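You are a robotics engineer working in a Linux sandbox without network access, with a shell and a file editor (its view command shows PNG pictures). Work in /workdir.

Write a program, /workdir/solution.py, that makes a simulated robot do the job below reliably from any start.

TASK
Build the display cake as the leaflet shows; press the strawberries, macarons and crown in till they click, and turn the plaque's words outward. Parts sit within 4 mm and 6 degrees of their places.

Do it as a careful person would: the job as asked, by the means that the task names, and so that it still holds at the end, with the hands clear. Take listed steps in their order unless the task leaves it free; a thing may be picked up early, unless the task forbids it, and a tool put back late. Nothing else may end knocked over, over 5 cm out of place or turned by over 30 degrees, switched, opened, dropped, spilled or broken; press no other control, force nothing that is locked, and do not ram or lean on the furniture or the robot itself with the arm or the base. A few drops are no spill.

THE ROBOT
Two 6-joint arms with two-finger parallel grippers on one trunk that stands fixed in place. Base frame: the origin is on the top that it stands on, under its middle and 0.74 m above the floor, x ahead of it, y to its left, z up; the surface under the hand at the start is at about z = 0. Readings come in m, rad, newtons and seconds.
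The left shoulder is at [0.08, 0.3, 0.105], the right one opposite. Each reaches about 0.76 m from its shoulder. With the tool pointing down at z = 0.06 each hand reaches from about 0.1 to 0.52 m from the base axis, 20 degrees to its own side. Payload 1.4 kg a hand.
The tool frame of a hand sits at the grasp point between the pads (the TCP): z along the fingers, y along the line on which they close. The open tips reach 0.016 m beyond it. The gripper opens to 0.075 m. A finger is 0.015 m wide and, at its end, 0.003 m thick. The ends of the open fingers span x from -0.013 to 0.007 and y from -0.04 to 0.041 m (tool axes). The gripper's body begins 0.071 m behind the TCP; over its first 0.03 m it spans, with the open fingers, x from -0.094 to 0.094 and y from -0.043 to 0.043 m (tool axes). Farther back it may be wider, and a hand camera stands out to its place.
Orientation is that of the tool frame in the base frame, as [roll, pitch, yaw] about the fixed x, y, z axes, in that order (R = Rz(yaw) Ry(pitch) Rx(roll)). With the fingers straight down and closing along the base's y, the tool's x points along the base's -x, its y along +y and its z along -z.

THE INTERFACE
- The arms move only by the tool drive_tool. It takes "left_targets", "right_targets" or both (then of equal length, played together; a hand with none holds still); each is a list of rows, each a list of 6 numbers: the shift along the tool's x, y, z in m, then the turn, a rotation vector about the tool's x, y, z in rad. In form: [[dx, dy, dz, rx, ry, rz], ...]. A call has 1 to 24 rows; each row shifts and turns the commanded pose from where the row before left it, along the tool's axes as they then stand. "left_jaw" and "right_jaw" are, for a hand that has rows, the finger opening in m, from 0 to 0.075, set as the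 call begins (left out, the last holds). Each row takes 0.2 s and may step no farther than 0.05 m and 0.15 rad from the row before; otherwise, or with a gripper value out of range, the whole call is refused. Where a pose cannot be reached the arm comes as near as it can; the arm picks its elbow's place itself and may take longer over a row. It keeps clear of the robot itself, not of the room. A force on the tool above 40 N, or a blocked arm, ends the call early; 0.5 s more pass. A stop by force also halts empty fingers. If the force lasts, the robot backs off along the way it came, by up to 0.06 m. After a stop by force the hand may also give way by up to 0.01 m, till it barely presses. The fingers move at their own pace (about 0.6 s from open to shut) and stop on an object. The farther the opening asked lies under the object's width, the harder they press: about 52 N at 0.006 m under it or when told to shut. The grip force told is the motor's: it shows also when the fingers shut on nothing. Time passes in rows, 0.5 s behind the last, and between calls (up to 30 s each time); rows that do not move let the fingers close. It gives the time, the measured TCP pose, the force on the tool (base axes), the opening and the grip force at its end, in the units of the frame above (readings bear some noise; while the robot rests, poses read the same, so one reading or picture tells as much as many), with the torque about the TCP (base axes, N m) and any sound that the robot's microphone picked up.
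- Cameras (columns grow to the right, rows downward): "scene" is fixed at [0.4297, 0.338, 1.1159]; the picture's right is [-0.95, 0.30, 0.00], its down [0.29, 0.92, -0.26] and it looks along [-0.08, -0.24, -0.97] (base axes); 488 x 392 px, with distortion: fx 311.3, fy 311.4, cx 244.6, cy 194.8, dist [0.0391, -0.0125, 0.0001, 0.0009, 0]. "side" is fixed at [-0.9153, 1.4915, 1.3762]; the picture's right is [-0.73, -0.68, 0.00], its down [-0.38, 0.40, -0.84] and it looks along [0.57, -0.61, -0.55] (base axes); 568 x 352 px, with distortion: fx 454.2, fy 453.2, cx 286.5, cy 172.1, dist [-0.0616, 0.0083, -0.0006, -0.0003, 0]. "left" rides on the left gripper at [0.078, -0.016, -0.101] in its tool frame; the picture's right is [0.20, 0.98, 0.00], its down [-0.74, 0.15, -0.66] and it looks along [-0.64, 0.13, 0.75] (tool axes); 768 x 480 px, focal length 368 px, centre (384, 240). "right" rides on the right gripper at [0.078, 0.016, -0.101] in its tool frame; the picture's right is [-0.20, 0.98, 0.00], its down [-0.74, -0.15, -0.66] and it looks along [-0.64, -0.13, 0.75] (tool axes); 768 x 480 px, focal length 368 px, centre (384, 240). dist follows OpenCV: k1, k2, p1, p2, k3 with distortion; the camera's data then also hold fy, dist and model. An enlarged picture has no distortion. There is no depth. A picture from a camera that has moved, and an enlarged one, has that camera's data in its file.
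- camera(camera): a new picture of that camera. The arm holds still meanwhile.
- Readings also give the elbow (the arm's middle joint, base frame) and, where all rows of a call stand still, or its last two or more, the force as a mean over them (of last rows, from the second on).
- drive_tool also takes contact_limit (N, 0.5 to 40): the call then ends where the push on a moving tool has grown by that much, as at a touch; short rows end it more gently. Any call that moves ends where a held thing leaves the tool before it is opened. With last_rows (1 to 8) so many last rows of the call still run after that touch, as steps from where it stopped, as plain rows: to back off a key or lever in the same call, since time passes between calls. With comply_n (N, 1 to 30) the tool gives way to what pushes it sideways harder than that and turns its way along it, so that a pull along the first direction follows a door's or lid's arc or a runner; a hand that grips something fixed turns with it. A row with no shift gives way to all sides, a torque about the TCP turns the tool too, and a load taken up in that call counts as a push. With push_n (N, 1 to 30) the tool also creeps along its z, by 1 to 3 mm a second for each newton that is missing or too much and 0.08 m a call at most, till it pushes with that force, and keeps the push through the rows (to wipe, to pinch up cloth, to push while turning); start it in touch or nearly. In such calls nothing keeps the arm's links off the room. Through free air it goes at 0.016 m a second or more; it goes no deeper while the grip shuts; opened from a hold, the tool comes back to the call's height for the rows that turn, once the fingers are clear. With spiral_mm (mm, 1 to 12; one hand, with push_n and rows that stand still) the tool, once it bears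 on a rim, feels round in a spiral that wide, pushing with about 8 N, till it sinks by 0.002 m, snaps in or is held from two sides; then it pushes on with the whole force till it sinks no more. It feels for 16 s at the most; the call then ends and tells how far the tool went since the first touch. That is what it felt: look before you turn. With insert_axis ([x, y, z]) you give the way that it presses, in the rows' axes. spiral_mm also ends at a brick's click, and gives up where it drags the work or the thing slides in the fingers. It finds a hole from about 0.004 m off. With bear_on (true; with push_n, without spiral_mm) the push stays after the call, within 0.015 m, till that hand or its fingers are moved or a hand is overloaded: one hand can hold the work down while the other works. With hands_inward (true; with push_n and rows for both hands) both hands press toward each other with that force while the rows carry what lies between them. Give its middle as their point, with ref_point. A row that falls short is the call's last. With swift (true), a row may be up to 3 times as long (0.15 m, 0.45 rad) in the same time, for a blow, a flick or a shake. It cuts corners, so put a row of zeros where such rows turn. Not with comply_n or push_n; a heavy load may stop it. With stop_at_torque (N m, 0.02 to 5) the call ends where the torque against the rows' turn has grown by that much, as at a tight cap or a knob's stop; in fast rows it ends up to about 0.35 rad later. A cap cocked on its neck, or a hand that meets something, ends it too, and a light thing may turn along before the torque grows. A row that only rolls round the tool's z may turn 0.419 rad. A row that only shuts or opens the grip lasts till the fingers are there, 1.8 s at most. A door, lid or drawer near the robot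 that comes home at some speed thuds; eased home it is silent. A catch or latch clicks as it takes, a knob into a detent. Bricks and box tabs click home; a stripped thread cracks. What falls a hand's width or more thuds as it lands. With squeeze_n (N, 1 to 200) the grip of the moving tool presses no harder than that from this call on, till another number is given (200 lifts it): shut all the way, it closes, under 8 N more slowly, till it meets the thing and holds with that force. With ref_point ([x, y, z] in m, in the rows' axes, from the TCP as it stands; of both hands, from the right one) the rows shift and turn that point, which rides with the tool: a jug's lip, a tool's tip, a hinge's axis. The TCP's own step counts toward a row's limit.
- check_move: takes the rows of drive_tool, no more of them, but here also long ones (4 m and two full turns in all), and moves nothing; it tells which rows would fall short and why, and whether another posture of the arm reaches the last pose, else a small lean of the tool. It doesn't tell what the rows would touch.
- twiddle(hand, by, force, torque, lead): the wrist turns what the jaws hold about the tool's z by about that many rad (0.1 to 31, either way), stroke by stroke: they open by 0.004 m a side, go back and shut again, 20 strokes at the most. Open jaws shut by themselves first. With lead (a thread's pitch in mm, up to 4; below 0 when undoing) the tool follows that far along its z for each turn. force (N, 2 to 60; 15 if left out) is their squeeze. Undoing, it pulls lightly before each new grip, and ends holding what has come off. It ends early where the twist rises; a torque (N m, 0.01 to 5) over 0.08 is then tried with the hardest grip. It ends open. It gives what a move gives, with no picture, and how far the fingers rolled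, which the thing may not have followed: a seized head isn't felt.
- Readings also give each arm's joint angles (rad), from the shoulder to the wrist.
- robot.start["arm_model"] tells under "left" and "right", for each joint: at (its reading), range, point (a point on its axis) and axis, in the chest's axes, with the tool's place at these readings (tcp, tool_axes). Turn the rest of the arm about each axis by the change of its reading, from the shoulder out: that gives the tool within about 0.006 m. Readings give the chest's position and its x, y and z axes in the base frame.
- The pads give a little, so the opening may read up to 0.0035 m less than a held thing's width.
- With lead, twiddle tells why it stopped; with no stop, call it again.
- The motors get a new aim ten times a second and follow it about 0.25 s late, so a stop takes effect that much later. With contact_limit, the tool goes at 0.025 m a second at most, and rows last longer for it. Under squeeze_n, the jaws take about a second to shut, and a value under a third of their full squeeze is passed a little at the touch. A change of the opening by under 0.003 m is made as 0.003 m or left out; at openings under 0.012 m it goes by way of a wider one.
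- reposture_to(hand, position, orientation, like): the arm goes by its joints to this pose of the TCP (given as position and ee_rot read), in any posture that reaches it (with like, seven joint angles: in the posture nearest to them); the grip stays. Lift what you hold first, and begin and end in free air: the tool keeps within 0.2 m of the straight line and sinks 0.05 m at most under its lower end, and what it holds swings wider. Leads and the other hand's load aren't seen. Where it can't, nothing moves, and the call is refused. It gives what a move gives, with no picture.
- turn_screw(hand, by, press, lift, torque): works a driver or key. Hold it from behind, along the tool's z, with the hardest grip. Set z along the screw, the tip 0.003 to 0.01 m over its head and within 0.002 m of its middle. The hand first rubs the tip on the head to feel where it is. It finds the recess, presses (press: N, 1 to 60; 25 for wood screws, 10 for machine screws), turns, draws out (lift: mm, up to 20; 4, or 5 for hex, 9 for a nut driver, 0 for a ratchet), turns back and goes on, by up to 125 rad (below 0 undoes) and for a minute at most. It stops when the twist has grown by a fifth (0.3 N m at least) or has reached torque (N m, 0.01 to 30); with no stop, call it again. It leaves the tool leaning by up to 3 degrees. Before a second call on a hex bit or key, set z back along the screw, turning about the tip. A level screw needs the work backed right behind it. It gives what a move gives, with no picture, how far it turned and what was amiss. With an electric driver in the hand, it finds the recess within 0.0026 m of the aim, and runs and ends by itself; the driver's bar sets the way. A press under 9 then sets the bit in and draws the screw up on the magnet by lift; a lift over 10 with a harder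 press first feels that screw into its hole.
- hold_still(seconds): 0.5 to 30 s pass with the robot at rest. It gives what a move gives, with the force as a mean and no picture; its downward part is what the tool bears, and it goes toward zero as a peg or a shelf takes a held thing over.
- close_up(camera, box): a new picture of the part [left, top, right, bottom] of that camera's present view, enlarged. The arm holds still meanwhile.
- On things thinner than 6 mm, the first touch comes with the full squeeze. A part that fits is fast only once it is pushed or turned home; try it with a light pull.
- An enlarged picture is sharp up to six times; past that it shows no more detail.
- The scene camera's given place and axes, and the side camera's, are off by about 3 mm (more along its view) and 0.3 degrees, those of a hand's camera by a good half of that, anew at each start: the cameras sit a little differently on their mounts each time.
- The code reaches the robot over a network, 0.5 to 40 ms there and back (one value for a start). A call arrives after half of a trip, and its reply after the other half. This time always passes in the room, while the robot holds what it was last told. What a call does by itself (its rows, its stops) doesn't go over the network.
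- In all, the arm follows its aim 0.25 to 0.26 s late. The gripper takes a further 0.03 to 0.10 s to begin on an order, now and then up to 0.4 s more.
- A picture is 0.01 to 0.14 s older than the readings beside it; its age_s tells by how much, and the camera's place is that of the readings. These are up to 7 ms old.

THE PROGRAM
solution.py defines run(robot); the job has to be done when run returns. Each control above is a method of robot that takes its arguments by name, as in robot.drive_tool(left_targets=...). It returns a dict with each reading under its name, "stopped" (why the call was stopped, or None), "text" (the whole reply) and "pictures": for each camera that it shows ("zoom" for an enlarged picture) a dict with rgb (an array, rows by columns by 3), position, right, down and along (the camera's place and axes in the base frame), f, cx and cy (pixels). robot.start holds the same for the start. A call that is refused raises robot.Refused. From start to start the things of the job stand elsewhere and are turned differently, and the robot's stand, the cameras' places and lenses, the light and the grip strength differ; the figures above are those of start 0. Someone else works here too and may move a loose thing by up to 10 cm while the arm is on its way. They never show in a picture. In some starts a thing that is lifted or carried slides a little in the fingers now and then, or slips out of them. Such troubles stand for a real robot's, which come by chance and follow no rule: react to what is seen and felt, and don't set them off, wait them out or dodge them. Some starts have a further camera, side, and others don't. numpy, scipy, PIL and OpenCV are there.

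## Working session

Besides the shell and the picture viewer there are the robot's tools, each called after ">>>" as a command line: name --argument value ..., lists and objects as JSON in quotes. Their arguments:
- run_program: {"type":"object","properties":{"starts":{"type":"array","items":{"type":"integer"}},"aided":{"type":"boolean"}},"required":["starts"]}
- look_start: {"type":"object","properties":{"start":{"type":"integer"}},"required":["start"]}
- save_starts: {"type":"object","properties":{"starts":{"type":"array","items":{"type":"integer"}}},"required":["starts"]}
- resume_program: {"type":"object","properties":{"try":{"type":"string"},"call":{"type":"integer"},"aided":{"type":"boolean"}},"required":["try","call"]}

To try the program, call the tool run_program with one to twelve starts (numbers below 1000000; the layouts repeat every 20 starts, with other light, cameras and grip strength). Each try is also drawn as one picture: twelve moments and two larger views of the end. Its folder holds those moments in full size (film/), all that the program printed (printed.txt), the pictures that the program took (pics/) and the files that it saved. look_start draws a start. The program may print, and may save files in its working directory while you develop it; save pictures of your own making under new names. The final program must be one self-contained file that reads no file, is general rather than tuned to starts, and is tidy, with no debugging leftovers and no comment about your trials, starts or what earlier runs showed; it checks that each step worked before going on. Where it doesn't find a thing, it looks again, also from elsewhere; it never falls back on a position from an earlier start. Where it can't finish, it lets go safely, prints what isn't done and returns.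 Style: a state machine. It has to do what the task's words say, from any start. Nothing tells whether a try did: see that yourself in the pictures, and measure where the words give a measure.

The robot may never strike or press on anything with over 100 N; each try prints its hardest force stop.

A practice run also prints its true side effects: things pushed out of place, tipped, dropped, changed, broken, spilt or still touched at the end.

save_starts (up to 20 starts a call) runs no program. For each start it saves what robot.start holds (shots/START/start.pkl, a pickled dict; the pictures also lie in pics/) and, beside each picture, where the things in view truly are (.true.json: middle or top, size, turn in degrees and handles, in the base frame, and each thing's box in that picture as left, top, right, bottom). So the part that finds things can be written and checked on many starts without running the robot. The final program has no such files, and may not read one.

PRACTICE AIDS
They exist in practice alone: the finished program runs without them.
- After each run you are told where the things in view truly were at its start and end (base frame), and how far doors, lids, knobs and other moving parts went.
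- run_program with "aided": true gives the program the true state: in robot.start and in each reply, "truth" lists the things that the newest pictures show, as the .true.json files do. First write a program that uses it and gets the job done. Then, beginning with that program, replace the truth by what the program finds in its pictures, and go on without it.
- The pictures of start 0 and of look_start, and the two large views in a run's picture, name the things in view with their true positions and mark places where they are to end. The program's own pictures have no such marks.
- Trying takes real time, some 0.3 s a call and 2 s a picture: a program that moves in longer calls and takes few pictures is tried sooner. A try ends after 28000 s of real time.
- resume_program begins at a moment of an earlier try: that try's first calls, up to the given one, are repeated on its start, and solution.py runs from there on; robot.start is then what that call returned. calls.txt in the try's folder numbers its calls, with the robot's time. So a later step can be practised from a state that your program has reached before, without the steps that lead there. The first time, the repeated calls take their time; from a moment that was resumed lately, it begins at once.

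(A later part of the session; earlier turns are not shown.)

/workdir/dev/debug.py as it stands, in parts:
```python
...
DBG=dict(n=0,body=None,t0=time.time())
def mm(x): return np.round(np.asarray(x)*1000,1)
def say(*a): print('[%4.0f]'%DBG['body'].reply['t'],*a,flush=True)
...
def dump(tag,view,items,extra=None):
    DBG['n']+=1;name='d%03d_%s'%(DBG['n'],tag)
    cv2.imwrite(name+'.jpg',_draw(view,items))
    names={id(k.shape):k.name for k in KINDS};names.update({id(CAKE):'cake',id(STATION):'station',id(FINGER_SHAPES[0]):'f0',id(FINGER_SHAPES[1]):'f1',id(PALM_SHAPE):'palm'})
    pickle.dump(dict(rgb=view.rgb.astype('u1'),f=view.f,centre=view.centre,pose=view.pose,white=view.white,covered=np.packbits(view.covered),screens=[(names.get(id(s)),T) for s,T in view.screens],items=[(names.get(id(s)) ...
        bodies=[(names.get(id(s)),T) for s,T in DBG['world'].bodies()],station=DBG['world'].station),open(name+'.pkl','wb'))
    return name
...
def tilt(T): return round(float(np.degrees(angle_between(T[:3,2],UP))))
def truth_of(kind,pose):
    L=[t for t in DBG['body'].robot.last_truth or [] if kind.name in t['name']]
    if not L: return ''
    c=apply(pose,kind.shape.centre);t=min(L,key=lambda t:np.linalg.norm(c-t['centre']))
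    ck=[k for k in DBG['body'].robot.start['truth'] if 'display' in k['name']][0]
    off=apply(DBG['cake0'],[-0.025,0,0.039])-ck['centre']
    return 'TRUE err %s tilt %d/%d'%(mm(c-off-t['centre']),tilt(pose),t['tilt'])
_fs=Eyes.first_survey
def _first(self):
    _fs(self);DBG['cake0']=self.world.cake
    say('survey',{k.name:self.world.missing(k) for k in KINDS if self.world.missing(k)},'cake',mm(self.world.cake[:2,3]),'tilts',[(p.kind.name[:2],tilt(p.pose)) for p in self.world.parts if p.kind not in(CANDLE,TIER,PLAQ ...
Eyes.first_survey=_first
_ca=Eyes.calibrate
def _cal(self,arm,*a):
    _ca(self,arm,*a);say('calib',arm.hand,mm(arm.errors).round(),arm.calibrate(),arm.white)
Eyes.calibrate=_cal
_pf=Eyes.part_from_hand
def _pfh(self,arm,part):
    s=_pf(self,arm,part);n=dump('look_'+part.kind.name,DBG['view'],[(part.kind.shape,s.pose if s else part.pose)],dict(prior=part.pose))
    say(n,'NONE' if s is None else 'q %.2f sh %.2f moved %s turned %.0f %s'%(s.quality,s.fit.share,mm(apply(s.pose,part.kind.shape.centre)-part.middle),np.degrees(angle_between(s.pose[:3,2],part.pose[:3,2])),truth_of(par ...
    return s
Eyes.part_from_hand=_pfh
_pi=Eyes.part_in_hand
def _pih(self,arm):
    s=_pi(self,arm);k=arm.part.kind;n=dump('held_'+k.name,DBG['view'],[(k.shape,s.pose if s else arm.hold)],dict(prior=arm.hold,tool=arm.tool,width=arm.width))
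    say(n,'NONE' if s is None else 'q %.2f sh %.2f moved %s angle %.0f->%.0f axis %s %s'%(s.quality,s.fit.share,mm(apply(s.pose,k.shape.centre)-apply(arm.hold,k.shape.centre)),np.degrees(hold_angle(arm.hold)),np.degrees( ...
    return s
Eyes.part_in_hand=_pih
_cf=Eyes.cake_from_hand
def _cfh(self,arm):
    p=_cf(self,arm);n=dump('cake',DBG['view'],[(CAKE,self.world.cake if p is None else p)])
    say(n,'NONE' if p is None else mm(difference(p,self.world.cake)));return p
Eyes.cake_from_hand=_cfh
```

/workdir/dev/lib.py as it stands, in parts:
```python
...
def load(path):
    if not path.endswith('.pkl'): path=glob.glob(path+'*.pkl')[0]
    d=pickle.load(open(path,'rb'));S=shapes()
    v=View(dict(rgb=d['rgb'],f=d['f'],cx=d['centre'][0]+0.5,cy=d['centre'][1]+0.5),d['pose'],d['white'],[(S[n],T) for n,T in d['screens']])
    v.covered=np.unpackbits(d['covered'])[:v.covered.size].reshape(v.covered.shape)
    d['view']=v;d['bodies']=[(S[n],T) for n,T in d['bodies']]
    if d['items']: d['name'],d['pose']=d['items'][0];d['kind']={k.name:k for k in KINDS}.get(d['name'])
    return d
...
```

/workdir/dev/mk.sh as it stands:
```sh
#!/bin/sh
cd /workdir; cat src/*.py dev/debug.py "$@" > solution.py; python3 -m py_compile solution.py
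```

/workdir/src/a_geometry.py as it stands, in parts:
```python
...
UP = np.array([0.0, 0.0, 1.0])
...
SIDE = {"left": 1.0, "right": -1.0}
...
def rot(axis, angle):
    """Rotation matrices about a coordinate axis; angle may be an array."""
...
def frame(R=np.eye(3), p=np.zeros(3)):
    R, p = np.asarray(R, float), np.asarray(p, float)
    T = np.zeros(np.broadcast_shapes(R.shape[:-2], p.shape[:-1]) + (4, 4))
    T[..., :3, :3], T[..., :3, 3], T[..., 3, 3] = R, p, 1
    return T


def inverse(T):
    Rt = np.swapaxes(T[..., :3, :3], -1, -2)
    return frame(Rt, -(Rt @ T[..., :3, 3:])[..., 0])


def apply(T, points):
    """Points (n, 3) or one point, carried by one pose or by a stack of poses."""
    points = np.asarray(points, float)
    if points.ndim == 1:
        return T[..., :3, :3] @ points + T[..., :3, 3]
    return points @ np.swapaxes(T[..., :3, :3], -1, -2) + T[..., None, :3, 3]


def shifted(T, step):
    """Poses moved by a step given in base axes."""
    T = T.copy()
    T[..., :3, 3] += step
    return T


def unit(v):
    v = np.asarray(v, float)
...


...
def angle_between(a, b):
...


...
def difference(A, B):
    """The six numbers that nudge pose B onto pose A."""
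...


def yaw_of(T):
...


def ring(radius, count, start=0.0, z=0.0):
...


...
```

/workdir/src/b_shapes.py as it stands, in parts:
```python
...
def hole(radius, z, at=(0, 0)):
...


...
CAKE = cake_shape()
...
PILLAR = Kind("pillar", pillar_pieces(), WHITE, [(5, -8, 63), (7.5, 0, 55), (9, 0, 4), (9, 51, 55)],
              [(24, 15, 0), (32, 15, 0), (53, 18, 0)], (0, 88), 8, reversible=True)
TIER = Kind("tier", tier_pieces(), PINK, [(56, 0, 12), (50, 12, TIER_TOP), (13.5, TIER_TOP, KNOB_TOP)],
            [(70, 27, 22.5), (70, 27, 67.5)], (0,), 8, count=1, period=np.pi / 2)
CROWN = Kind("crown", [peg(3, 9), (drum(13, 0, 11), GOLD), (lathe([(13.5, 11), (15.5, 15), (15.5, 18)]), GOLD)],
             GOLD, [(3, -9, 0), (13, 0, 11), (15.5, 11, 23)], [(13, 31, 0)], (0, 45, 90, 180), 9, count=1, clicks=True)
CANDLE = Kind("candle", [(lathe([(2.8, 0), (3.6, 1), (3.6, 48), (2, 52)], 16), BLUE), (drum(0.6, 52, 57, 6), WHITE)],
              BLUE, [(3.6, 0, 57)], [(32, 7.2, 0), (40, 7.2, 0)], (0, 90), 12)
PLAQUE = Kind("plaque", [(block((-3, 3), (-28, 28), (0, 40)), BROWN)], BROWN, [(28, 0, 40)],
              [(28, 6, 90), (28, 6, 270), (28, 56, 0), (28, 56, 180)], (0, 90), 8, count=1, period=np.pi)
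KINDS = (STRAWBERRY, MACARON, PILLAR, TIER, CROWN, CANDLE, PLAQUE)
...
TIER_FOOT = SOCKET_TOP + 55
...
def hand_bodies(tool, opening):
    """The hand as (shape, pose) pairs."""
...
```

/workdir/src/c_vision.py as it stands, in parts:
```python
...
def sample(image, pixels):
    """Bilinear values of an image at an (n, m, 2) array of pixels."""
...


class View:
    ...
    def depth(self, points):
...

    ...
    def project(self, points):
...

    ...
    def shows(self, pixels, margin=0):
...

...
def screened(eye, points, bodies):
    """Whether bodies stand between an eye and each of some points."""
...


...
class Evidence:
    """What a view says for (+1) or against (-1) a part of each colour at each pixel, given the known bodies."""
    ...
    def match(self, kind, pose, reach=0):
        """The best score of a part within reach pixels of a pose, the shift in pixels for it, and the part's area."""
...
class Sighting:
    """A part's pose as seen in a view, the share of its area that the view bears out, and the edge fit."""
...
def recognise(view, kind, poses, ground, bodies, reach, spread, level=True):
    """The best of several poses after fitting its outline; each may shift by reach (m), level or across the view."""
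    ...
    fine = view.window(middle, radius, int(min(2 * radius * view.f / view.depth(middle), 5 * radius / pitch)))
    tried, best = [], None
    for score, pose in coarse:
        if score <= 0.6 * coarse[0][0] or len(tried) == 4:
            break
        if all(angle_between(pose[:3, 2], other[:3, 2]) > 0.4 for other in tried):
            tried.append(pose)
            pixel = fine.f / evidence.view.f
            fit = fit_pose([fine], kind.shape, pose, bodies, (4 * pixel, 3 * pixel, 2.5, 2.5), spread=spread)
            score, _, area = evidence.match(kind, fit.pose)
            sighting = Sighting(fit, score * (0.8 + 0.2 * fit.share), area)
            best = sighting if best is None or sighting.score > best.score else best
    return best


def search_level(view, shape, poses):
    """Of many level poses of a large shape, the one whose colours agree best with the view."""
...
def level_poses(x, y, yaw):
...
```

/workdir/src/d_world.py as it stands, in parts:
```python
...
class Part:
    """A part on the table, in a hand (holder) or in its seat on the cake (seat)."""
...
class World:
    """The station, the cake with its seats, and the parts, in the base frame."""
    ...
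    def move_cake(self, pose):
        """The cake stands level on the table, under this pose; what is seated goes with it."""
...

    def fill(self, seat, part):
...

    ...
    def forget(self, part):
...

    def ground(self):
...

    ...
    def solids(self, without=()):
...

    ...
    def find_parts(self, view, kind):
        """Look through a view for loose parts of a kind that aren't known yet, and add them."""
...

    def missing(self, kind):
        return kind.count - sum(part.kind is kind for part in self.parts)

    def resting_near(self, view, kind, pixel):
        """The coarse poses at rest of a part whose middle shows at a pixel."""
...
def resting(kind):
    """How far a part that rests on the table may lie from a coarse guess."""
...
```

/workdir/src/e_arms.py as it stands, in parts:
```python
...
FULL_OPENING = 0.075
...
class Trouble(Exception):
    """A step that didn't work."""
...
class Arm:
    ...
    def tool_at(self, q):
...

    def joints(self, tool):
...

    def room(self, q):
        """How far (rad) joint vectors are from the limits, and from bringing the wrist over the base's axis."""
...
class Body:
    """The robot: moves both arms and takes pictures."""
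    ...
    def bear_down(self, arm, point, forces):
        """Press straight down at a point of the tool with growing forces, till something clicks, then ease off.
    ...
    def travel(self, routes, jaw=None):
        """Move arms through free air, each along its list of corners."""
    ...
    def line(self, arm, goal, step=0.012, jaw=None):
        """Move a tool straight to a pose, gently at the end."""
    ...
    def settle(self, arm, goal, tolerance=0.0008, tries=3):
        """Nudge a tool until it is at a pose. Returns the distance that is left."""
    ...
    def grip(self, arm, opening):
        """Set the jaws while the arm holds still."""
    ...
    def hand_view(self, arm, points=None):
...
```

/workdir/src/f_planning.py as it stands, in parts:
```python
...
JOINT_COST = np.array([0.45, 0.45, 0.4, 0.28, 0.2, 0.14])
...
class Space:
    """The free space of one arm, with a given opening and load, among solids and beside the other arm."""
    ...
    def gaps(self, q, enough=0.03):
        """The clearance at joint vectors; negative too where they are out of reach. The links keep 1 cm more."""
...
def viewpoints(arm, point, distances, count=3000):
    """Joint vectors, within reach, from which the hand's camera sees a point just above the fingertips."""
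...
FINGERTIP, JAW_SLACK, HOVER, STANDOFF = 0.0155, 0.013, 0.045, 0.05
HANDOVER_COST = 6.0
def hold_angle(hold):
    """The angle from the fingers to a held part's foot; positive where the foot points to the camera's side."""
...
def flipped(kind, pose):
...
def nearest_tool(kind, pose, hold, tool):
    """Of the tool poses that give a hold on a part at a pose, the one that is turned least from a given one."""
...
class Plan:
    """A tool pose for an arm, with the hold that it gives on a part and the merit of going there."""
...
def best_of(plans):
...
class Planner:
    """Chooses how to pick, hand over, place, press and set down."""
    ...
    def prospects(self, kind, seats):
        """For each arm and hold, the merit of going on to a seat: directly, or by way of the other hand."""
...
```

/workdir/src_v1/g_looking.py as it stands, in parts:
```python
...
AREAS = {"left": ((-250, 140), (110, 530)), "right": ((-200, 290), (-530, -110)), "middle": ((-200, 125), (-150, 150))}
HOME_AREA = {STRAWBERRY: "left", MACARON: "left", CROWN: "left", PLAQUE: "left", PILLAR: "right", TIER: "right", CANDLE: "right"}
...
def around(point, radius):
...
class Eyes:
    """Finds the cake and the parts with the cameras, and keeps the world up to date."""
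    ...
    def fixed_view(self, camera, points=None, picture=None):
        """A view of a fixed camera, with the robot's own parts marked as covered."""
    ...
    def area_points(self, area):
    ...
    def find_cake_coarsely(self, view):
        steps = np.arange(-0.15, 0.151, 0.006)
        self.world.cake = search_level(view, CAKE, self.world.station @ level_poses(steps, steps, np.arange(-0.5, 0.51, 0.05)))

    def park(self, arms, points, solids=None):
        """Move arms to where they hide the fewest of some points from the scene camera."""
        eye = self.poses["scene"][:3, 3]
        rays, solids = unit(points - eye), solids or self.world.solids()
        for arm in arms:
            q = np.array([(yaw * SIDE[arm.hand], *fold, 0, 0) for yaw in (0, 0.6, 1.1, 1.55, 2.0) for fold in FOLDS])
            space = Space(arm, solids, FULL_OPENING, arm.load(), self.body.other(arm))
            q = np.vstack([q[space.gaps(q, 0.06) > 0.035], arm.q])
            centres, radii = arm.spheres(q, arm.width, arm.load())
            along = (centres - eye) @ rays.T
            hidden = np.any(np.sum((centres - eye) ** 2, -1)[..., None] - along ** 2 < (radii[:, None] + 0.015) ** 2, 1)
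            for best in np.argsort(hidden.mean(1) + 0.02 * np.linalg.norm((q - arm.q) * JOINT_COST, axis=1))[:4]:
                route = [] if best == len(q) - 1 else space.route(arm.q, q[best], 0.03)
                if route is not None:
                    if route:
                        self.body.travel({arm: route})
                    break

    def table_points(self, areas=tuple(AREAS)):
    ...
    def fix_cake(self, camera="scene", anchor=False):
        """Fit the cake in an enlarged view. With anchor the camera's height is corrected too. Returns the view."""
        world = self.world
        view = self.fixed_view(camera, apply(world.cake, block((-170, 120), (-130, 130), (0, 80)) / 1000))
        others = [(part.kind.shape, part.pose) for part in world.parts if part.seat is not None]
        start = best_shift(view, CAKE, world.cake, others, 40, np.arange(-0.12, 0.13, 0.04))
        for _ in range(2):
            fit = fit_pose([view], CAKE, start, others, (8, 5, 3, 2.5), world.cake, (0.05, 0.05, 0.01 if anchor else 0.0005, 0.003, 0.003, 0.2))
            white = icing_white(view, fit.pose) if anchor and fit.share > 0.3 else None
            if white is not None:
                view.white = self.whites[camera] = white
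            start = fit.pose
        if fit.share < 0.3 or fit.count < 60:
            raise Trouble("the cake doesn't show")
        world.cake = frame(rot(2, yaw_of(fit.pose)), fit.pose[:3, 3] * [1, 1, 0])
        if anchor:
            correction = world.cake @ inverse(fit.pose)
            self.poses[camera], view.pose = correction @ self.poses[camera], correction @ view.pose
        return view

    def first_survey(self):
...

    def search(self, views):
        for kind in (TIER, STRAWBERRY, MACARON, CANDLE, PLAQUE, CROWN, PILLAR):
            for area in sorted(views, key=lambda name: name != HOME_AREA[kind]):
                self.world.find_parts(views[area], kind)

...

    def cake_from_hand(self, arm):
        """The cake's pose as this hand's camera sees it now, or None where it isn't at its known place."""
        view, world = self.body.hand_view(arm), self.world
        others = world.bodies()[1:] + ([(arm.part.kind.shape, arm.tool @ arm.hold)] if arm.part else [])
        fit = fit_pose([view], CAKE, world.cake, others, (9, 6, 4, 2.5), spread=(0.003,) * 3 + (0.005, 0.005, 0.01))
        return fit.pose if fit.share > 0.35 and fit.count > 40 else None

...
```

```bash
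cd /workdir && python3 - <<'E'
p='src/c_vision.py';s=open(p).read()
s=s.replace('''            fit = fit_pose([fine], kind.shape, pose, bodies, (4 * pixel, 3 * pixel, 2.5, 2.5), spread=spread)
            score, _, area = evidence.match(kind, fit.pose)
            sighting = Sighting(fit, score * (0.8 + 0.2 * fit.share), area)''','''            fit = fit_pose([fine], kind.shape, pose, bodies, (4 * pixel, 3 * pixel, 4, 2.5, 2.5), spread=spread, creases=pixel > 1.5)
            score, _, area = evidence.match(kind, fit.pose)
            sighting = Sighting(fit, score * (0.5 + 0.5 * fit.share), area)''')
open(p,'w').write(s)

p='src/d_world.py';s=open(p).read()
s=s.replace('''    def missing(self, kind):''','''    def contradicts(self, view, part):
        """Whether a view shows that a part isn't where it is thought to be."""
        kind = part.kind
        if view.depth(part.middle) < 0.05 or not view.shows(view.project(part.middle), 5):
            return False
        window = view.window(part.middle, 1.25 * kind.shape.radius + 0.004, 90)
        score, _, area = Evidence(window, self.ground(), self.bodies(part)).match(kind, part.pose, 3)
        return score < -0.3 * area

    def missing(self, kind):''')
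open(p,'w').write(s)

p='src/g_looking.py';s=open(p).read()
s=s.replace("world.cake = frame(rot(2, yaw_of(fit.pose)), fit.pose[:3, 3] * [1, 1, 0])","world.move_cake(fit.pose)")
s=s.replace('''        self.world.cake = search_level(view, CAKE, self.world.station @ level_poses(steps, steps, np.arange(-0.5, 0.51, 0.05)))''',
'''        self.world.move_cake(search_level(view, CAKE, self.world.station @ level_poses(steps, steps, np.arange(-0.5, 0.51, 0.05))))''')
s=s.replace('''    def search(self, views):
''','''    def survey(self, camera="scene"):
        """With the arms out of the way, look again at the cake and at the loose parts."""
        world = self.world
        self.park(self.body.arms.values(), self.table_points())
        views = {area: self.fixed_view(camera, self.area_points(area)) for area in ("left", "right")}
        if camera == "scene":
            try:
                views["middle"] = self.fix_cake()
            except Trouble:
                self.find_cake_coarsely(self.fixed_view(camera))
                views["middle"] = self.fix_cake()
        else:
            views["middle"] = self.fixed_view(camera, self.area_points("middle"))
        for part in [part for part in world.parts if part.loose]:
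            if camera == "scene" and any(world.contradicts(view, part) for view in views.values()):
                world.forget(part)
        self.search(views)

    def sweep(self, kind):
        """Look over the table with the hands' cameras till a missing part of a kind is found."""
        missing = self.world.missing(kind)
        for area in sorted(AREAS, key=lambda name: name != HOME_AREA[kind]):
            (x0, x1), (y0, y1) = AREAS[area]
            for x, y in itertools.product(np.linspace(x0, x1, 5)[1::2], np.linspace(y0, y1, 5)[1::2]):
                arm = self.visit(apply(self.world.station, np.array([x, y, 20]) / 1000), UP, (0.26, 0.36))
                if arm:
                    self.world.find_parts(self.body.hand_view(arm), kind)
                if self.world.missing(kind) < missing:
                    return

    def visit(self, point, toward, distances=(0.16, 0.28), without=None):
        """Bring a hand's camera to where it sees a point, from about a direction or its opposite. Returns that arm."""
        world = self.world
        for arm in sorted(self.body.arms.values(), key=lambda arm: -SIDE[arm.hand] * point[1]):
            q = viewpoints(arm, point, distances)
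            q = q[Space(arm, world.solids(), FULL_OPENING).gaps(q, 0.05) > 0.03]
            eyes = (arm.tool_at(q) @ arm.mount)[:, :3, 3]
            facing = np.abs(unit(eyes - point) @ toward)
            for i in np.argsort(np.linalg.norm((q - arm.q) * JOINT_COST, axis=1) - 3 * np.minimum(facing, 0.8))[:12]:
                if facing[i] > 0.4 and not screened(eyes[i], point[None], world.bodies(without))[0]:
                    self.make_way(arm)
                    route = Space(arm, world.solids(), FULL_OPENING, None, self.body.other(arm)).route(arm.q, q[i])
                    if route is not None:
                        self.body.travel({arm: route}, FULL_OPENING)
                        return arm
        return None

    def make_way(self, arm):
        """Send the other arm aside unless it is there."""
        other = self.body.other(arm)
        if SIDE[other.hand] * other.q[0] < 0.5 or other.tool[2, 3] < 0.12:
            self.park([other], self.table_points(), yaws=(1.1, 1.55, 2.0))

    def search(self, views):
''')
s=s.replace("def park(self, arms, points, solids=None):","def park(self, arms, points, solids=None, yaws=(0, 0.6, 1.1, 1.55, 2.0)):").replace("for yaw in (0, 0.6, 1.1, 1.55, 2.0) for fold","for yaw in yaws for fold")
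a=s.index('    def cake_from_hand')
s=s[:a]+'''    def seat_from_hand(self, arm, seat):
        """A seat's pose as this hand's camera sees it now, or None where the cake isn't at its known place."""
        view, world = self.body.hand_view(arm), self.world
        shape, pose = CAKE, world.cake
        if seat.kind in (CROWN, CANDLE):
            shape, pose = TIER.shape, world.cake @ frame(p=[0, 0, TIER_FOOT / 1000])
        others = [body for body in world.bodies() if body[0] is not shape]
        others += [(arm.part.kind.shape, arm.tool @ arm.hold)] if arm.part else []
        fit = fit_pose([view], shape, pose, others, (9, 6, 4, 2.5), spread=(0.003,) * 3 + (0.005, 0.005, 0.01))
        return fit.pose @ inverse(pose) @ world.cake @ seat.local if fit.share > 0.35 and fit.count > 40 else None

    def part_from_hand(self, arm, part):
        """Look at a loose part from close by. Returns the sighting, or None where it isn't there."""
        world, kind = self.world, part.kind
        view = self.body.hand_view(arm, around(part.middle, kind.shape.radius + 0.015))
        poses = [part.pose] + world.resting_near(view, kind, view.project(part.middle))
        sighting = recognise(view, kind, poses, world.ground(), world.bodies(part), 0.01, resting(kind))
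        return sighting if sighting and sighting.quality > 0.2 else None

    def part_in_seat(self, arm, seat):
        """Whether a hand's camera shows the part upright in its seat."""
        kind, pose = seat.kind, seat.part.pose
        view = self.body.hand_view(arm, around(seat.part.middle, kind.shape.radius + 0.015))
        window = view.window(seat.part.middle, 1.25 * kind.shape.radius + 0.006, 220)
        fit = fit_pose([window], kind.shape, pose, self.world.bodies(seat.part), (12, 8, 4, 2.5), spread=(0.002,) * 3 + (0.05,) * 3,
                       creases=True)
        off = difference(fit.pose, pose)
        return fit.share > 0.45 and np.linalg.norm(off[:3]) < 0.0065 and np.linalg.norm(off[3:5]) < 0.15

    def part_in_hand(self, arm, holder=None):
        """Look at what a hand holds (holder, or else its own). Returns the sighting, in this arm's tool frame, or None."""
        holder = holder or arm
        kind, tool = holder.part.kind, arm.tool
        view = self.body.hand_view(arm, around(apply(holder.tool @ holder.hold, kind.shape.centre), kind.shape.radius + 0.01))
        view.pose = inverse(tool) @ view.pose
        bodies = [(shape, inverse(tool) @ pose) for shape, pose in self.world.bodies()]
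        pinch = np.array([-0.002, 0, 0.006])
        if holder is arm:
            swings = [0] if kind is TIER else [0, -0.45, 0.45, -0.9, 0.9]
            poses = [frame(R, pinch - R @ pinch) @ arm.hold for R in rot(1, swings)]
            sighting = recognise(view, kind, poses, [], bodies, 0.005, (0.003, 0.0012, 0.003, 0.04, 0.15, 0.04), level=False)
        else:
            giver = inverse(tool) @ holder.tool
            sighting = recognise(view, kind, [giver @ holder.hold], [], bodies + hand_bodies(giver, holder.width), 0.008,
                                 (0.003,) * 3 + (0.05,) * 3, level=False)
        return sighting if sighting and sighting.quality > 0.1 and sighting.fit.share > 0.35 else None

    def read_words(self, part):
        """Look at a face of the plaque. Returns whether its words are on its -x face, or None where it isn't there."""
        arm = self.visit(part.middle, part.pose[:3, 0], without=part)
        if arm is None:
            raise Trouble("no camera gets a view of the plaque's face")
        view = self.body.hand_view(arm, around(part.middle, 0.05))
        sighting = recognise(view, PLAQUE, [part.pose], self.world.ground(), self.world.bodies(part), 0.01, resting(PLAQUE))
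        if sighting is None or sighting.fit.share < 0.4:
            return None
        part.pose = sighting.pose
        side = np.sign(apply(inverse(part.pose), view.eye)[0])
        y, z = np.meshgrid(np.linspace(-0.02, 0.02, 50), np.linspace(0.013, 0.034, 30))
        face = view.project(apply(part.pose, np.stack([0 * y + 0.003 * side, y, z], -1)))
        brightness = sample(view.rgb, face).mean(-1)
        written = np.mean(brightness > np.percentile(brightness, 30) + 0.25 * view.white.mean()) > 0.06
        return written == (side < 0)
'''
open(p,'w').write(s)
E
cat > src/h_job.py <<'E'


# ---------------------------------------------------------------- the job

State = enum.Enum("State", "SURVEY CALIBRATE CHOOSE SEARCH READ PICK INSPECT HAND_OVER PLACE CHECK PRESS SET_DOWN "
                           "RECOVER REVIEW FINISH DONE")

PRESS_FORCES = (8, 13, 18, 23, 28, 32)
PROBES = np.vstack([np.zeros((2, 3)), ring(0.0025, 4, 0.4), ring(0.0045, 6)])
MOST_TROUBLES = 40


class Job:
    """The state machine. Each state is a method that returns the next state; a Trouble leads to RECOVER."""

    def __init__(self, robot):
        self.body, self.world = Body(robot), World()
        self.eyes, self.planner = Eyes(self.body, self.world), Planner(self.body, self.world)
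        self.arms = list(self.body.arms.values())
        self.arm, self.plan, self.seat = None, None, None
        self.troubles, self.searches, self.handovers, self.presses, self.reviews = 0, 0, 0, 0, 0

    def run(self):
        state = State.SURVEY
        while state is not State.DONE:
            try:
                state = getattr(self, state.name.lower())()
            except (Trouble, self.body.robot.Refused) as trouble:
                print(f"{state.name.lower()}: {trouble}")
                self.troubles += 1
                if state is State.FINISH:
                    state = State.DONE
                else:
                    state = State.RECOVER if self.troubles < MOST_TROUBLES else State.FINISH
        self.report()

    # ---- helpers

    def open_seats(self):
        """The unfinished seats of the leaflet's present step."""
        seats = [seat for seat in self.world.seats if not seat.done and not seat.given_up]
        return [seat for seat in seats if seat.kind is seats[0].kind]

    def empty_seats(self, kind):
        return [seat for seat in self.world.seats if seat.kind is kind and seat.part is None and not seat.given_up]

    def give_up(self, seats):
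        """Leave seats unfinished, and with them those that rest on them."""
        above = {PILLAR: (TIER, CROWN, CANDLE), TIER: (CROWN, CANDLE)}.get(seats[0].kind, ())
        for seat in self.world.seats:
            seat.given_up = seat.given_up or seat in seats or seat.kind in above

    def go(self, arm, q, jaw=None):
        """Move an arm through free air to a joint vector."""
        space = Space(arm, self.world.solids(), max(arm.width, jaw or 0), arm.load(), self.body.other(arm))
        route = space.route(arm.q, q) or space.route(arm.q, q, 0.008)
        if route is None:
            raise Trouble(f"no free way for the {arm.hand} arm")
        self.body.travel({arm: route}, jaw)

    def hover(self, arm, tool, jaw=None, height=HOVER):
        self.eyes.make_way(arm)
        self.go(arm, arm.joints(shifted(tool, UP * height)), jaw)

    def take(self, arm, part, plan):
        """Shut the jaws on a part; False, with the jaws open again, where they didn't meet its width."""
        self.body.grip(arm, 0.0)
        if not max(plan.width - 0.0075, 0.0015) < arm.width < plan.width + 0.004:
            self.body.grip(arm, plan.width + JAW_SLACK)
            return False
        arm.part, arm.hold, part.holder, self.arm = part, plan.hold, arm, arm
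        return True

    def release(self, arm, retreat):
        """Open the jaws and draw the hand back to a pose."""
        self.body.grip(arm, arm.width + 0.002 + JAW_SLACK)
        if arm.part.holder is arm:
            arm.part.holder = None
        arm.part = None
        self.body.line(arm, retreat)
        arm.touching = False

    def lose(self, arm):
        self.world.forget(arm.part)
        arm.part = None

    def look_at_hold(self, arm):
        sighting = self.eyes.part_in_hand(arm)
        if sighting:
            arm.hold = sighting.pose
        elif arm.width < 0.002:
            raise Trouble(f"the {arm.part.kind.name} has left the fingers")
        return sighting is not None

    # ---- states

    def survey(self):
        self.eyes.first_survey()
        return State.CALIBRATE

    def calibrate(self):
        for arm in self.arms:
            if len(arm.sightings) < 4:
                self.eyes.make_way(arm)
                self.eyes.calibrate(arm)
        return State.CHOOSE

    def choose(self):
        seats = self.open_seats()
        if not seats:
            return State.REVIEW
        self.seat = next((seat for seat in seats if seat.part), None)
        if self.seat:
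            return State.PRESS
        kind = seats[0].kind
        parts = [part for part in self.world.parts if part.kind is kind and part.loose and part.failures < 6]
        if parts and not parts[0].words_known:
            self.plan = Plan(part=parts[0])
            return State.READ
        self.prospects = self.planner.prospects(kind, seats)
        for least in (0.0015, -0.003):
            self.plan = best_of(self.planner.pick(part, arm, self.prospects[arm], least) for part in parts for arm in self.arms)
            if self.plan:
                self.plan.least = least
                return State.PICK
        return State.SEARCH

    def search(self):
        """Look again for a part that is missing or can't be reached: from above, from the side, then from close by."""
        seats = self.open_seats()
        self.searches += 1
        if self.searches in (1, 4):
            self.eyes.survey()
        elif self.searches == 2 and "side" in self.eyes.poses:
            self.eyes.survey("side")
        elif self.searches == 3 and self.world.missing(seats[0].kind):
            self.eyes.sweep(seats[0].kind)
        elif self.searches > 4:
            self.give_up(seats)
            self.searches = 0
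        return State.CHOOSE

    def read(self):
        part = self.plan.part
        outward = self.eyes.read_words(part)
        if outward is None:
            self.world.forget(part)
        else:
            part.pose, part.words_known = part.pose @ frame(rot(2, 0.0 if outward else np.pi)), True
        return State.CHOOSE

    def pick(self):
        plan, body = self.plan, self.body
        arm, part = plan.arm, plan.part
        part.failures += 1
        for look in range(3):
            self.hover(arm, plan.tool, plan.width + JAW_SLACK + 0.012)
            sighting = self.eyes.part_from_hand(arm, part)
            if sighting is None:
                self.world.forget(part)
                self.eyes.survey()
                return State.CHOOSE
            if part.kind is PLAQUE and sighting.pose[:3, 0] @ part.pose[:3, 0] < 0:
                sighting.pose = sighting.pose @ frame(rot(2, np.pi))
            part.pose = sighting.pose
            plan = self.planner.pick(part, arm, self.prospects[arm], self.plan.least, turn_cost=4.0)
            if not plan:
                return State.CHOOSE
            away = difference(shifted(plan.tool, UP * HOVER), arm.tool)
            if np.linalg.norm(away[:3]) < 0.015 and np.linalg.norm(away[3:]) < 0.3:
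                break
        else:
            self.hover(arm, plan.tool)
        body.line(arm, shifted(plan.tool, UP * 0.035), jaw=plan.width + JAW_SLACK)
        body.line(arm, plan.tool)
        body.settle(arm, plan.tool, 0.001, 2)
        taken = self.take(arm, part, plan)
        body.line(arm, shifted(plan.tool, UP * HOVER))
        if not taken:
            raise Trouble(f"the fingers missed the {part.kind.name}")
        self.handovers = 0
        return State.INSPECT

    def inspect(self):
        """See how the part lies in the fingers, and decide how to go on with it."""
        arm = self.arm
        self.look_at_hold(arm)
        seats = self.empty_seats(arm.part.kind)
        self.plan = self.planner.place(arm, seats)
        if self.plan.merit < -HANDOVER_COST - 2 and self.handovers < 3 and arm.part.kind is not TIER:
            handover = self.planner.handover(arm, seats)
            if handover.merit - HANDOVER_COST + 3 > self.plan.merit:
                self.plan = handover
                return State.HAND_OVER
        self.plan = self.plan or self.planner.place(arm, seats, -0.001)
        if not self.plan or arm.part.failures > 8:
            return State.SET_DOWN
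        self.seat = seats[self.plan.index]
        return State.PLACE

    def hand_over(self):
        plan, body, giver = self.plan, self.body, self.arm
        taker, part = plan.arm, giver.part
        self.handovers += 1
        self.eyes.make_way(giver)
        self.go(giver, plan.stand)
        back = frame(p=-STANDOFF * UP)
        self.go(taker, taker.joints(plan.tool @ back), plan.width + JAW_SLACK + 0.012)
        sighting = self.eyes.part_in_hand(taker, giver)
        if sighting is None:
            raise Trouble(f"the {taker.hand} camera doesn't find the {part.kind.name} in the other hand")
        pose = taker.tool @ sighting.pose
        if plan.hold[:3, 2] @ sighting.pose[:3, 2] < 0 and part.kind.reversible:
            pose = flipped(part.kind, pose)
        tool = nearest_tool(part.kind, pose, plan.hold, plan.tool)
        body.line(taker, tool @ frame(p=-0.035 * UP), jaw=plan.width + JAW_SLACK)
        body.line(taker, tool)
        body.settle(taker, tool, 0.001, 2)
        if not self.take(taker, part, plan):
            body.line(taker, tool @ back)
            raise Trouble(f"the {taker.hand} hand missed the {part.kind.name}")
        giver.touching = True
        self.release(giver, giver.tool_at(giver.aim) @ back)
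        return State.INSPECT

    def place(self):
        """Carry the part to its seat, line it up by eye, and feel that it goes in."""
        arm, seat, body, tool = self.arm, self.seat, self.body, self.plan.tool
        part, kind = arm.part, seat.kind
        part.failures += 1
        arm.hold = self.plan.hold
        self.hover(arm, tool)
        body.line(arm, shifted(tool, UP * (kind.entry + 0.009)))
        for probe in PROBES:
            target = self.eyes.seat_from_hand(arm, seat)
            if target is None:
                raise Trouble("the cake isn't where it was")
            self.look_at_hold(arm)
            before, tool = tool, nearest_tool(kind, target, arm.hold, tool)
            if np.linalg.norm(difference(tool, before)[3:]) > 0.3:
                body.line(arm, shifted(arm.tool, UP * 0.025))
                return State.INSPECT
            if self.lower(arm, shifted(tool, probe), kind):
                break
            body.line(arm, shifted(tool, UP * (kind.entry + 0.009)))
            arm.touching = False
        else:
            raise Trouble(f"the {kind.name} doesn't go into its seat")
        if kind.clicks:
            seat.clicked = body.bear_down(arm, arm.hold[:3, 3], PRESS_FORCES)[0]
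        body.line(arm, arm.tool)
        self.world.fill(seat, part)
        self.release(arm, shifted(tool, UP * HOVER))
        self.presses = 0
        return State.CHECK

    def lower(self, arm, tool, kind):
        """Lower a held part gently towards a tool pose. Returns whether it went into the hole."""
        body = self.body
        body.settle(arm, shifted(tool, UP * (kind.entry + 0.003)), 0.0005, 4)
        arm.touching, arm.aim = True, arm.q
        body.line(arm, shifted(tool, -UP * 0.002), 0.005)
        deepest = body.bear_down(arm, arm.hold[:3, 3], (4.0 if kind.clicks or kind is TIER else 2.0,))[1]
        return deepest[2, 3] - tool[2, 3] < kind.entry - 0.0045

    def check(self):
        if not self.eyes.part_in_seat(self.arm, self.seat):
            self.world.forget(self.seat.part)
            raise Trouble(f"the {self.seat.kind.name} isn't in its seat")
        self.searches = 0
        return State.CHOOSE

    def press(self):
        """Press a part that hasn't clicked yet with the shut fingertips."""
        seat, body = self.seat, self.body
        self.presses += 1
        plan = best_of(self.planner.press(arm, seat) for arm in self.arms)
        if not plan or self.presses > 3:
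            self.give_up([seat])
            return State.CHOOSE
        arm = self.arm = plan.arm
        self.hover(arm, plan.tool, 0.03, 0.025)
        target = self.eyes.seat_from_hand(arm, seat)
        if target is None:
            raise Trouble("the cake isn't where it was")
        tool = shifted(plan.tool, (target - seat.part.pose)[:3, 3])
        body.grip(arm, 0.0)
        body.settle(arm, shifted(tool, UP * 0.012), 0.0007)
        arm.touching, arm.aim = True, arm.q
        body.line(arm, tool, 0.005)
        seat.clicked = body.bear_down(arm, plan.point, PRESS_FORCES)[0]
        body.line(arm, shifted(tool, UP * 0.025))
        arm.touching = False
        body.grip(arm, FULL_OPENING)
        return State.CHECK

    def set_down(self):
        arm = self.arm
        plan = self.planner.set_down(arm)
        if not plan:
            raise Trouble(f"no place to set the {arm.part.kind.name} down")
        self.hover(arm, plan.tool)
        self.body.settle(arm, shifted(plan.tool, UP * 0.006))
        arm.touching, arm.aim, arm.part.pose = True, arm.q, plan.pose
        self.body.line(arm, shifted(plan.tool, -UP * 0.002))
        self.release(arm, shifted(plan.tool, UP * HOVER))
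        return State.CHOOSE

    def recover(self):
        """Get the hands into free air, find out what they still hold, and look at the table again."""
        if self.world.station is None or not self.world.parts:
            return State.SURVEY
        for arm in self.arms:
            if arm.part and arm.width < 0.002:
                self.lose(arm)
            self.rise(arm)
        self.eyes.survey()
        self.arm = next((arm for arm in self.arms if arm.part), None)
        return State.INSPECT if self.arm else State.CALIBRATE

    def rise(self, arm):
        """Lift a hand straight up, as far as it can, where it is near things."""
        heights = np.arange(0.01, 0.051, 0.01)
        if Space(arm, self.world.solids(), arm.width, arm.load()).gaps(arm.q[None])[0] < 0.02:
            tool = arm.tool
            reached = heights[np.cumprod(arm.room(arm.joints(shifted(np.array([tool] * len(heights)), np.outer(heights, UP)))) > 0) > 0]
            if len(reached):
                self.body.line(arm, shifted(tool, UP * reached[-1]))
        arm.touching = False

    def review(self):
        return State.FINISH

    def finish(self):
        for arm in self.arms:
            self.rise(arm)
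            if arm.part:
                self.arm = arm
                self.set_down()
        self.eyes.park(self.arms, self.eyes.table_points())
        return State.DONE

    def report(self):
        undone = [seat.kind.name + (" (not clicked home)" if seat.part else "") for seat in self.world.seats if not seat.done]
        print("Not done: " + ", ".join(undone) if undone else "The cake is built.")


def run(robot):
    Job(robot).run()
E
python3 - <<'E'
p='/workdir/dev/debug.py';s=open(p).read()
a=s.index("def truth_of(")
s=s[:a]+'''def truth_of(kind,pose):
    L=[t for t in DBG['body'].robot.last_truth or [] if kind.name in t['name']]
    if not L or 'truth' not in DBG['body'].robot.start: return ''
    c=apply(pose,kind.shape.centre);t=min(L,key=lambda t:np.linalg.norm(c-t['centre']))
    ck=[k for k in DBG['body'].robot.start['truth'] if 'display' in k['name']][0]
    off=apply(DBG['cake0'],[-0.025,0,0.039])-ck['centre']
    return 'TRUE err %s tilt %d/%d'%(mm(c-off-t['centre']),tilt(pose),t['tilt'])
def wrap(cls,name):
    def deco(f):
        orig=getattr(cls,name)
        setattr(cls,name,lambda self,*a,**k:f(orig,self,*a,**k))
    return deco
def wsum(w): return {k.name:w.missing(k) for k in KINDS if w.missing(k)},'cake',mm(w.cake[:2,3]),'tilts',' '.join('%s%d'%(p.kind.name[:2],tilt(p.pose)) for p in w.parts if p.loose and p.kind not in(TIER,))
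@wrap(Eyes,'first_survey')
def _(o,self): o(self);DBG['cake0']=self.world.cake;say('survey',*wsum(self.world))
@wrap(Eyes,'survey')
def _(o,self,*a): o(self,*a);say('resurvey',a,*wsum(self.world))
@wrap(Eyes,'search')
def _(o,self,views):
    o(self,views)
    for k,v in views.items(): dump('scene_'+k,v,[(p.kind.shape,p.pose) for p in self.world.parts if not p.holder])
@wrap(Eyes,'calibrate')
def _(o,self,arm,*a): o(self,arm,*a);say('calib',arm.hand,mm(arm.errors).round(),arm.calibrate(),arm.white)
@wrap(Eyes,'part_from_hand')
def _(o,self,arm,part):
    s=o(self,arm,part);n=dump('look_'+part.kind.name,DBG['view'],[(part.kind.shape,s.pose if s else part.pose)],dict(prior=part.pose))
    say(n,'NONE' if s is None else 'q %.2f sh %.2f moved %s turned %.0f %s'%(s.quality,s.fit.share,mm(apply(s.pose,part.kind.shape.centre)-part.middle),np.degrees(angle_between(s.pose[:3,2],part.pose[:3,2])),truth_of(part.kind,s.pose)))
    return s
@wrap(Eyes,'part_in_hand')
def _(o,self,arm,holder=None):
    s=o(self,arm,holder);h=holder or arm;k=h.part.kind;prior=inverse(arm.tool)@h.tool@h.hold
    n=dump(('held_' if h is arm else 'offered_')+k.name,DBG['view'],[(k.shape,s.pose if s else prior)],dict(prior=prior,tool=arm.tool,width=h.width,holder=h.tool))
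    say(n,'w %.1f'%(h.width*1000),'NONE' if s is None else 'q %.2f sh %.2f moved %s angle %.0f->%.0f side %s %s'%(s.quality,s.fit.share,mm(apply(s.pose,k.shape.centre)-apply(prior,k.shape.centre)),np.degrees(hold_angle(prior)),np.degrees(hold_angle(s.pose)),np.degrees(s.pose[1,2]).round(1),truth_of(k,arm.tool@s.pose)))
    return s
_fp=fit_pose
def fit_pose(views,shape,*a,**k):
    f=_fp(views,shape,*a,**k);DBG['fit']=(shape,f);return f
@wrap(Eyes,'seat_from_hand')
def _(o,self,arm,seat):
    p=o(self,arm,seat);sh,f=DBG['fit'];n=dump('seat',DBG['view'],[(sh,f.pose)])
    say(n,'sh %.2f n %d'%(f.share,f.count),'NONE' if p is None else mm(difference(p,self.world.cake@seat.local)));return p
@wrap(Eyes,'part_in_seat')
def _(o,self,arm,seat):
    r=o(self,arm,seat);sh,f=DBG['fit'];n=dump('check_'+seat.kind.name,DBG['view'],[(sh,f.pose)],dict(prior=seat.part.pose))
    say(n,r,'sh %.2f'%f.share,mm(difference(f.pose,seat.part.pose)),'nominal',truth_of(seat.kind,seat.part.pose));return r
@wrap(Eyes,'read_words')
def _(o,self,part):
    r=o(self,part);say(dump('words',DBG['view'],[(PLAQUE.shape,part.pose)]),r);return r
@wrap(Body,'note')
def _(o,self,reply):
    o(self,reply);extra=[l for l in reply['text'].split('\\n') if not l.startswith(('left','right','t:','chest','stops so','truth'))]
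    if DBG.get('push') is not None:
        a=DBG['push'];DBG['trace'].append('%.0fN %.1f%s'%(a.force[2],1000*(a.tool[2,3]-DBG['z0']),'*' if extra else ''))
    if extra: say('   >>',' | '.join(extra)[:200])
    return reply
@wrap(Body,'bear_down')
def _(o,self,arm,point,forces):
    DBG['push']=arm;DBG['trace']=['%.0fN %.1f'%(arm.force[2],1000*(arm.tool[2,3]-DBG['z0']))]
    r=o(self,arm,point,forces);DBG['push']=None;say('   bear',r[0],', '.join(DBG['trace']));return r
@wrap(Job,'lower')
def _(o,self,arm,tool,kind):
    DBG['z0']=tool[2,3];r=o(self,arm,tool,kind);say('   lower',r,mm(difference(arm.tool,tool)).round(1));return r
@wrap(Job,'take')
def _(o,self,arm,part,plan):
    before=arm.tool;r=o(self,arm,part,plan);say('   take',r,'w %.1f'%(arm.width*1000),'F',arm.force,'shift',mm(difference(arm.tool,before))[:3]);return r
def _state(name):
    @wrap(Job,name)
    def _(o,self):
        t=time.process_time()
        if name=='press': DBG['z0']=self.seat.part.pose[2,3]+self.seat.kind.high+0.016
        r=o(self);p=self.plan
        if r in(State.PICK,State.PLACE,State.HAND_OVER):
            say(r.name,p.arm.hand,(p.part.kind.name+' tilt %d at %s'%(tilt(p.part.pose),mm(p.part.middle).round())) if r is State.PICK else '' if r is State.HAND_OVER else 'seat %d'%self.world.seats.index(self.seat),
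                'merit %.1f angle %.0f w %.0f tool tilt %d'%(p.merit,np.degrees(hold_angle(p.hold)),p.width*1000,180-tilt(p.tool)),'cpu %.1f'%(time.process_time()-t))
        elif r not in(State.CHOOSE,State.INSPECT,State.CHECK): say(r.name)
        return r
for _n in State:
    if _n is not State.DONE: _state(_n.name.lower())
'''
open(p,'w').write(s)
E
cat > dev/t28.py <<'E'
# offline planning survey over the saved worlds
exec(open('dev/lib.py').read())
class FakeRobot:
    Refused=RuntimeError
    def __init__(s,n): s.start=pickle.load(open(f'shots/{n}/start.pkl','rb'))
W=pickle.load(open('dev/worlds.pkl','rb'));KN={k.name:k for k in KINDS}
def setup(s):
    job=Job(FakeRobot(s));w=job.world;w.station,w.cake,ps=W[s];w.parts=[Part(KN[n],P) for n,P in ps]
    for a in job.arms: a.read=a.command=np.array([1.55*SIDE[a.hand],-0.9,1.9,1.0,0,0])
    for p in w.parts: p.words_known=True
    return job
def tilt(T): return round(float(np.degrees(angle_between(T[:3,2],UP))))
if __name__=='__main__':
  for s in map(int,sys.argv[1:]):
    job=setup(s);w=job.world;out=[];t=time.time()
    while True:
        st=job.choose()
        if st is State.REVIEW: break
        if st is State.SEARCH: ss=job.open_seats();out.append('NO %s %d/%d'%(ss[0].kind.name,len(ss),w.missing(ss[0].kind)));[setattr(x,'given_up',True) for x in ss];continue
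        p=job.plan;arm,part=p.arm,p.part;arm.part,arm.hold,part.holder,arm.width=part,p.hold,arm,p.width-0.002;job.arm=arm;job.handovers=0
        txt='%s%d %s%.0f(%.0f)'%(part.kind.name[:2],tilt(part.pose),arm.hand[0].upper(),np.degrees(hold_angle(p.hold)),p.merit)
        job.look_at_hold=lambda a:True
        while True:
            st=job.inspect();p=job.plan
            if st is State.HAND_OVER:
                job.handovers+=1;arm.part=None;arm.width=0.075;arm=job.arm=p.arm;arm.part,arm.hold,part.holder,arm.width=part,p.hold,arm,p.width-0.002;txt+=' H%.0f(%.0f)'%(np.degrees(hold_angle(p.hold)),p.merit)
            else: break
        if st is State.PLACE: txt+=' P(%.0f)'%p.merit;seat=job.seat
        else: txt+=' SETDOWN';seat=job.empty_seats(part.kind)[0]
        w.fill(seat,part);seat.clicked=True;part.holder=None;arm.part=None;arm.width=0.075
        if part.kind.clicks: txt+='p%.0f'%best_of(job.planner.press(a,seat) for a in job.arms).merit
        out.append(txt)
    print(s,'%.0fs'%(time.time()-t),' | '.join(out),flush=True)
E
python3 dev/t28.py 0 1 2
```

```text
0 34s st91 L-60(-7) P(-5)p-2 | st105 L70(-7) P(-6)p-2 | st107 L100(-8) SETDOWNp-3 | st95 L-100(-9) H20(-7) P(-2)p-3 | ma1 L10(-1) P(-1)p-2 | ma1 L20(-1) P(-1)p-2 | ma3 L20(-2) P(-1)p-2 | ma157 L-180(-9) H30(-6) P(-2)p-3 | pi1 R20(-0) P(-1) | pi0 R30(-0) P(-1) | pi0 R30(-0) P(-1) | pi89 R-70(-14) H30(-2) P(-1) | ti0 L40(-1) P(-2) | cr1 L40(-3) P(-3)p-6 | ca0 R40(-1) P(-2) | ca0 L50(-3) P(-3) | ca0 R40(-3) P(-4) | ca0 R40(-7) P(-6) | pl2 L-0(-2) P(-2)
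1 20s st93 L-50(-6) P(-3)p-2 | NO strawberry 3/1 | ma5 L10(-1) P(-1)p-2 | ma8 L10(-2) P(-1)p-2 | ma29 L-20(-5) P(-2)p-2 | ma37 L-20(-7) P(-2)p-3 | pi1 R20(-0) P(-1) | pi1 R20(-0) P(-1) | pi0 R20(-0) P(-1) | pi87 R-60(-12) H20(-2) P(-1) | ti0 L40(-1) P(-2) | NO crown 1/1 | ca0 R40(-1) P(-2) | ca0 R40(-1) P(-2) | ca0 R40(-2) P(-2) | ca0 R40(-2) P(-3) | pl0 L10(-1) P(-2)
2 22s st102 L60(-6) P(-4)p-2 | st94 L60(-7) P(-4)p-2 | st89 L70(-8) P(-6)p-2 | st106 L100(-16) H70(-18) P(-6)p-3 | ma1 L10(-1) P(-1)p-2 | ma32 L10(-2) P(-1)p-2 | ma38 L50(-4) P(-2)p-2 | ma32 L10(-4) P(-2)p-2 | pi1 R20(-0) P(-1) | pi1 R30(-0) P(-1) | pi1 R30(-0) P(-2) | pi1 R40(-1) P(-2) | ti0 L30(-1) P(-2) | cr2 L30(-2) P(-2)p-5 | ca0 R40(-1) P(-2) | ca0 L40(-1) P(-2) | ca0 R50(-4) P(-5) | ca0 L50(-4) P(-4) | NO plaque 1/1
```

```bash
cd /workdir && dev/mk.sh
```

```text
(no output)
```

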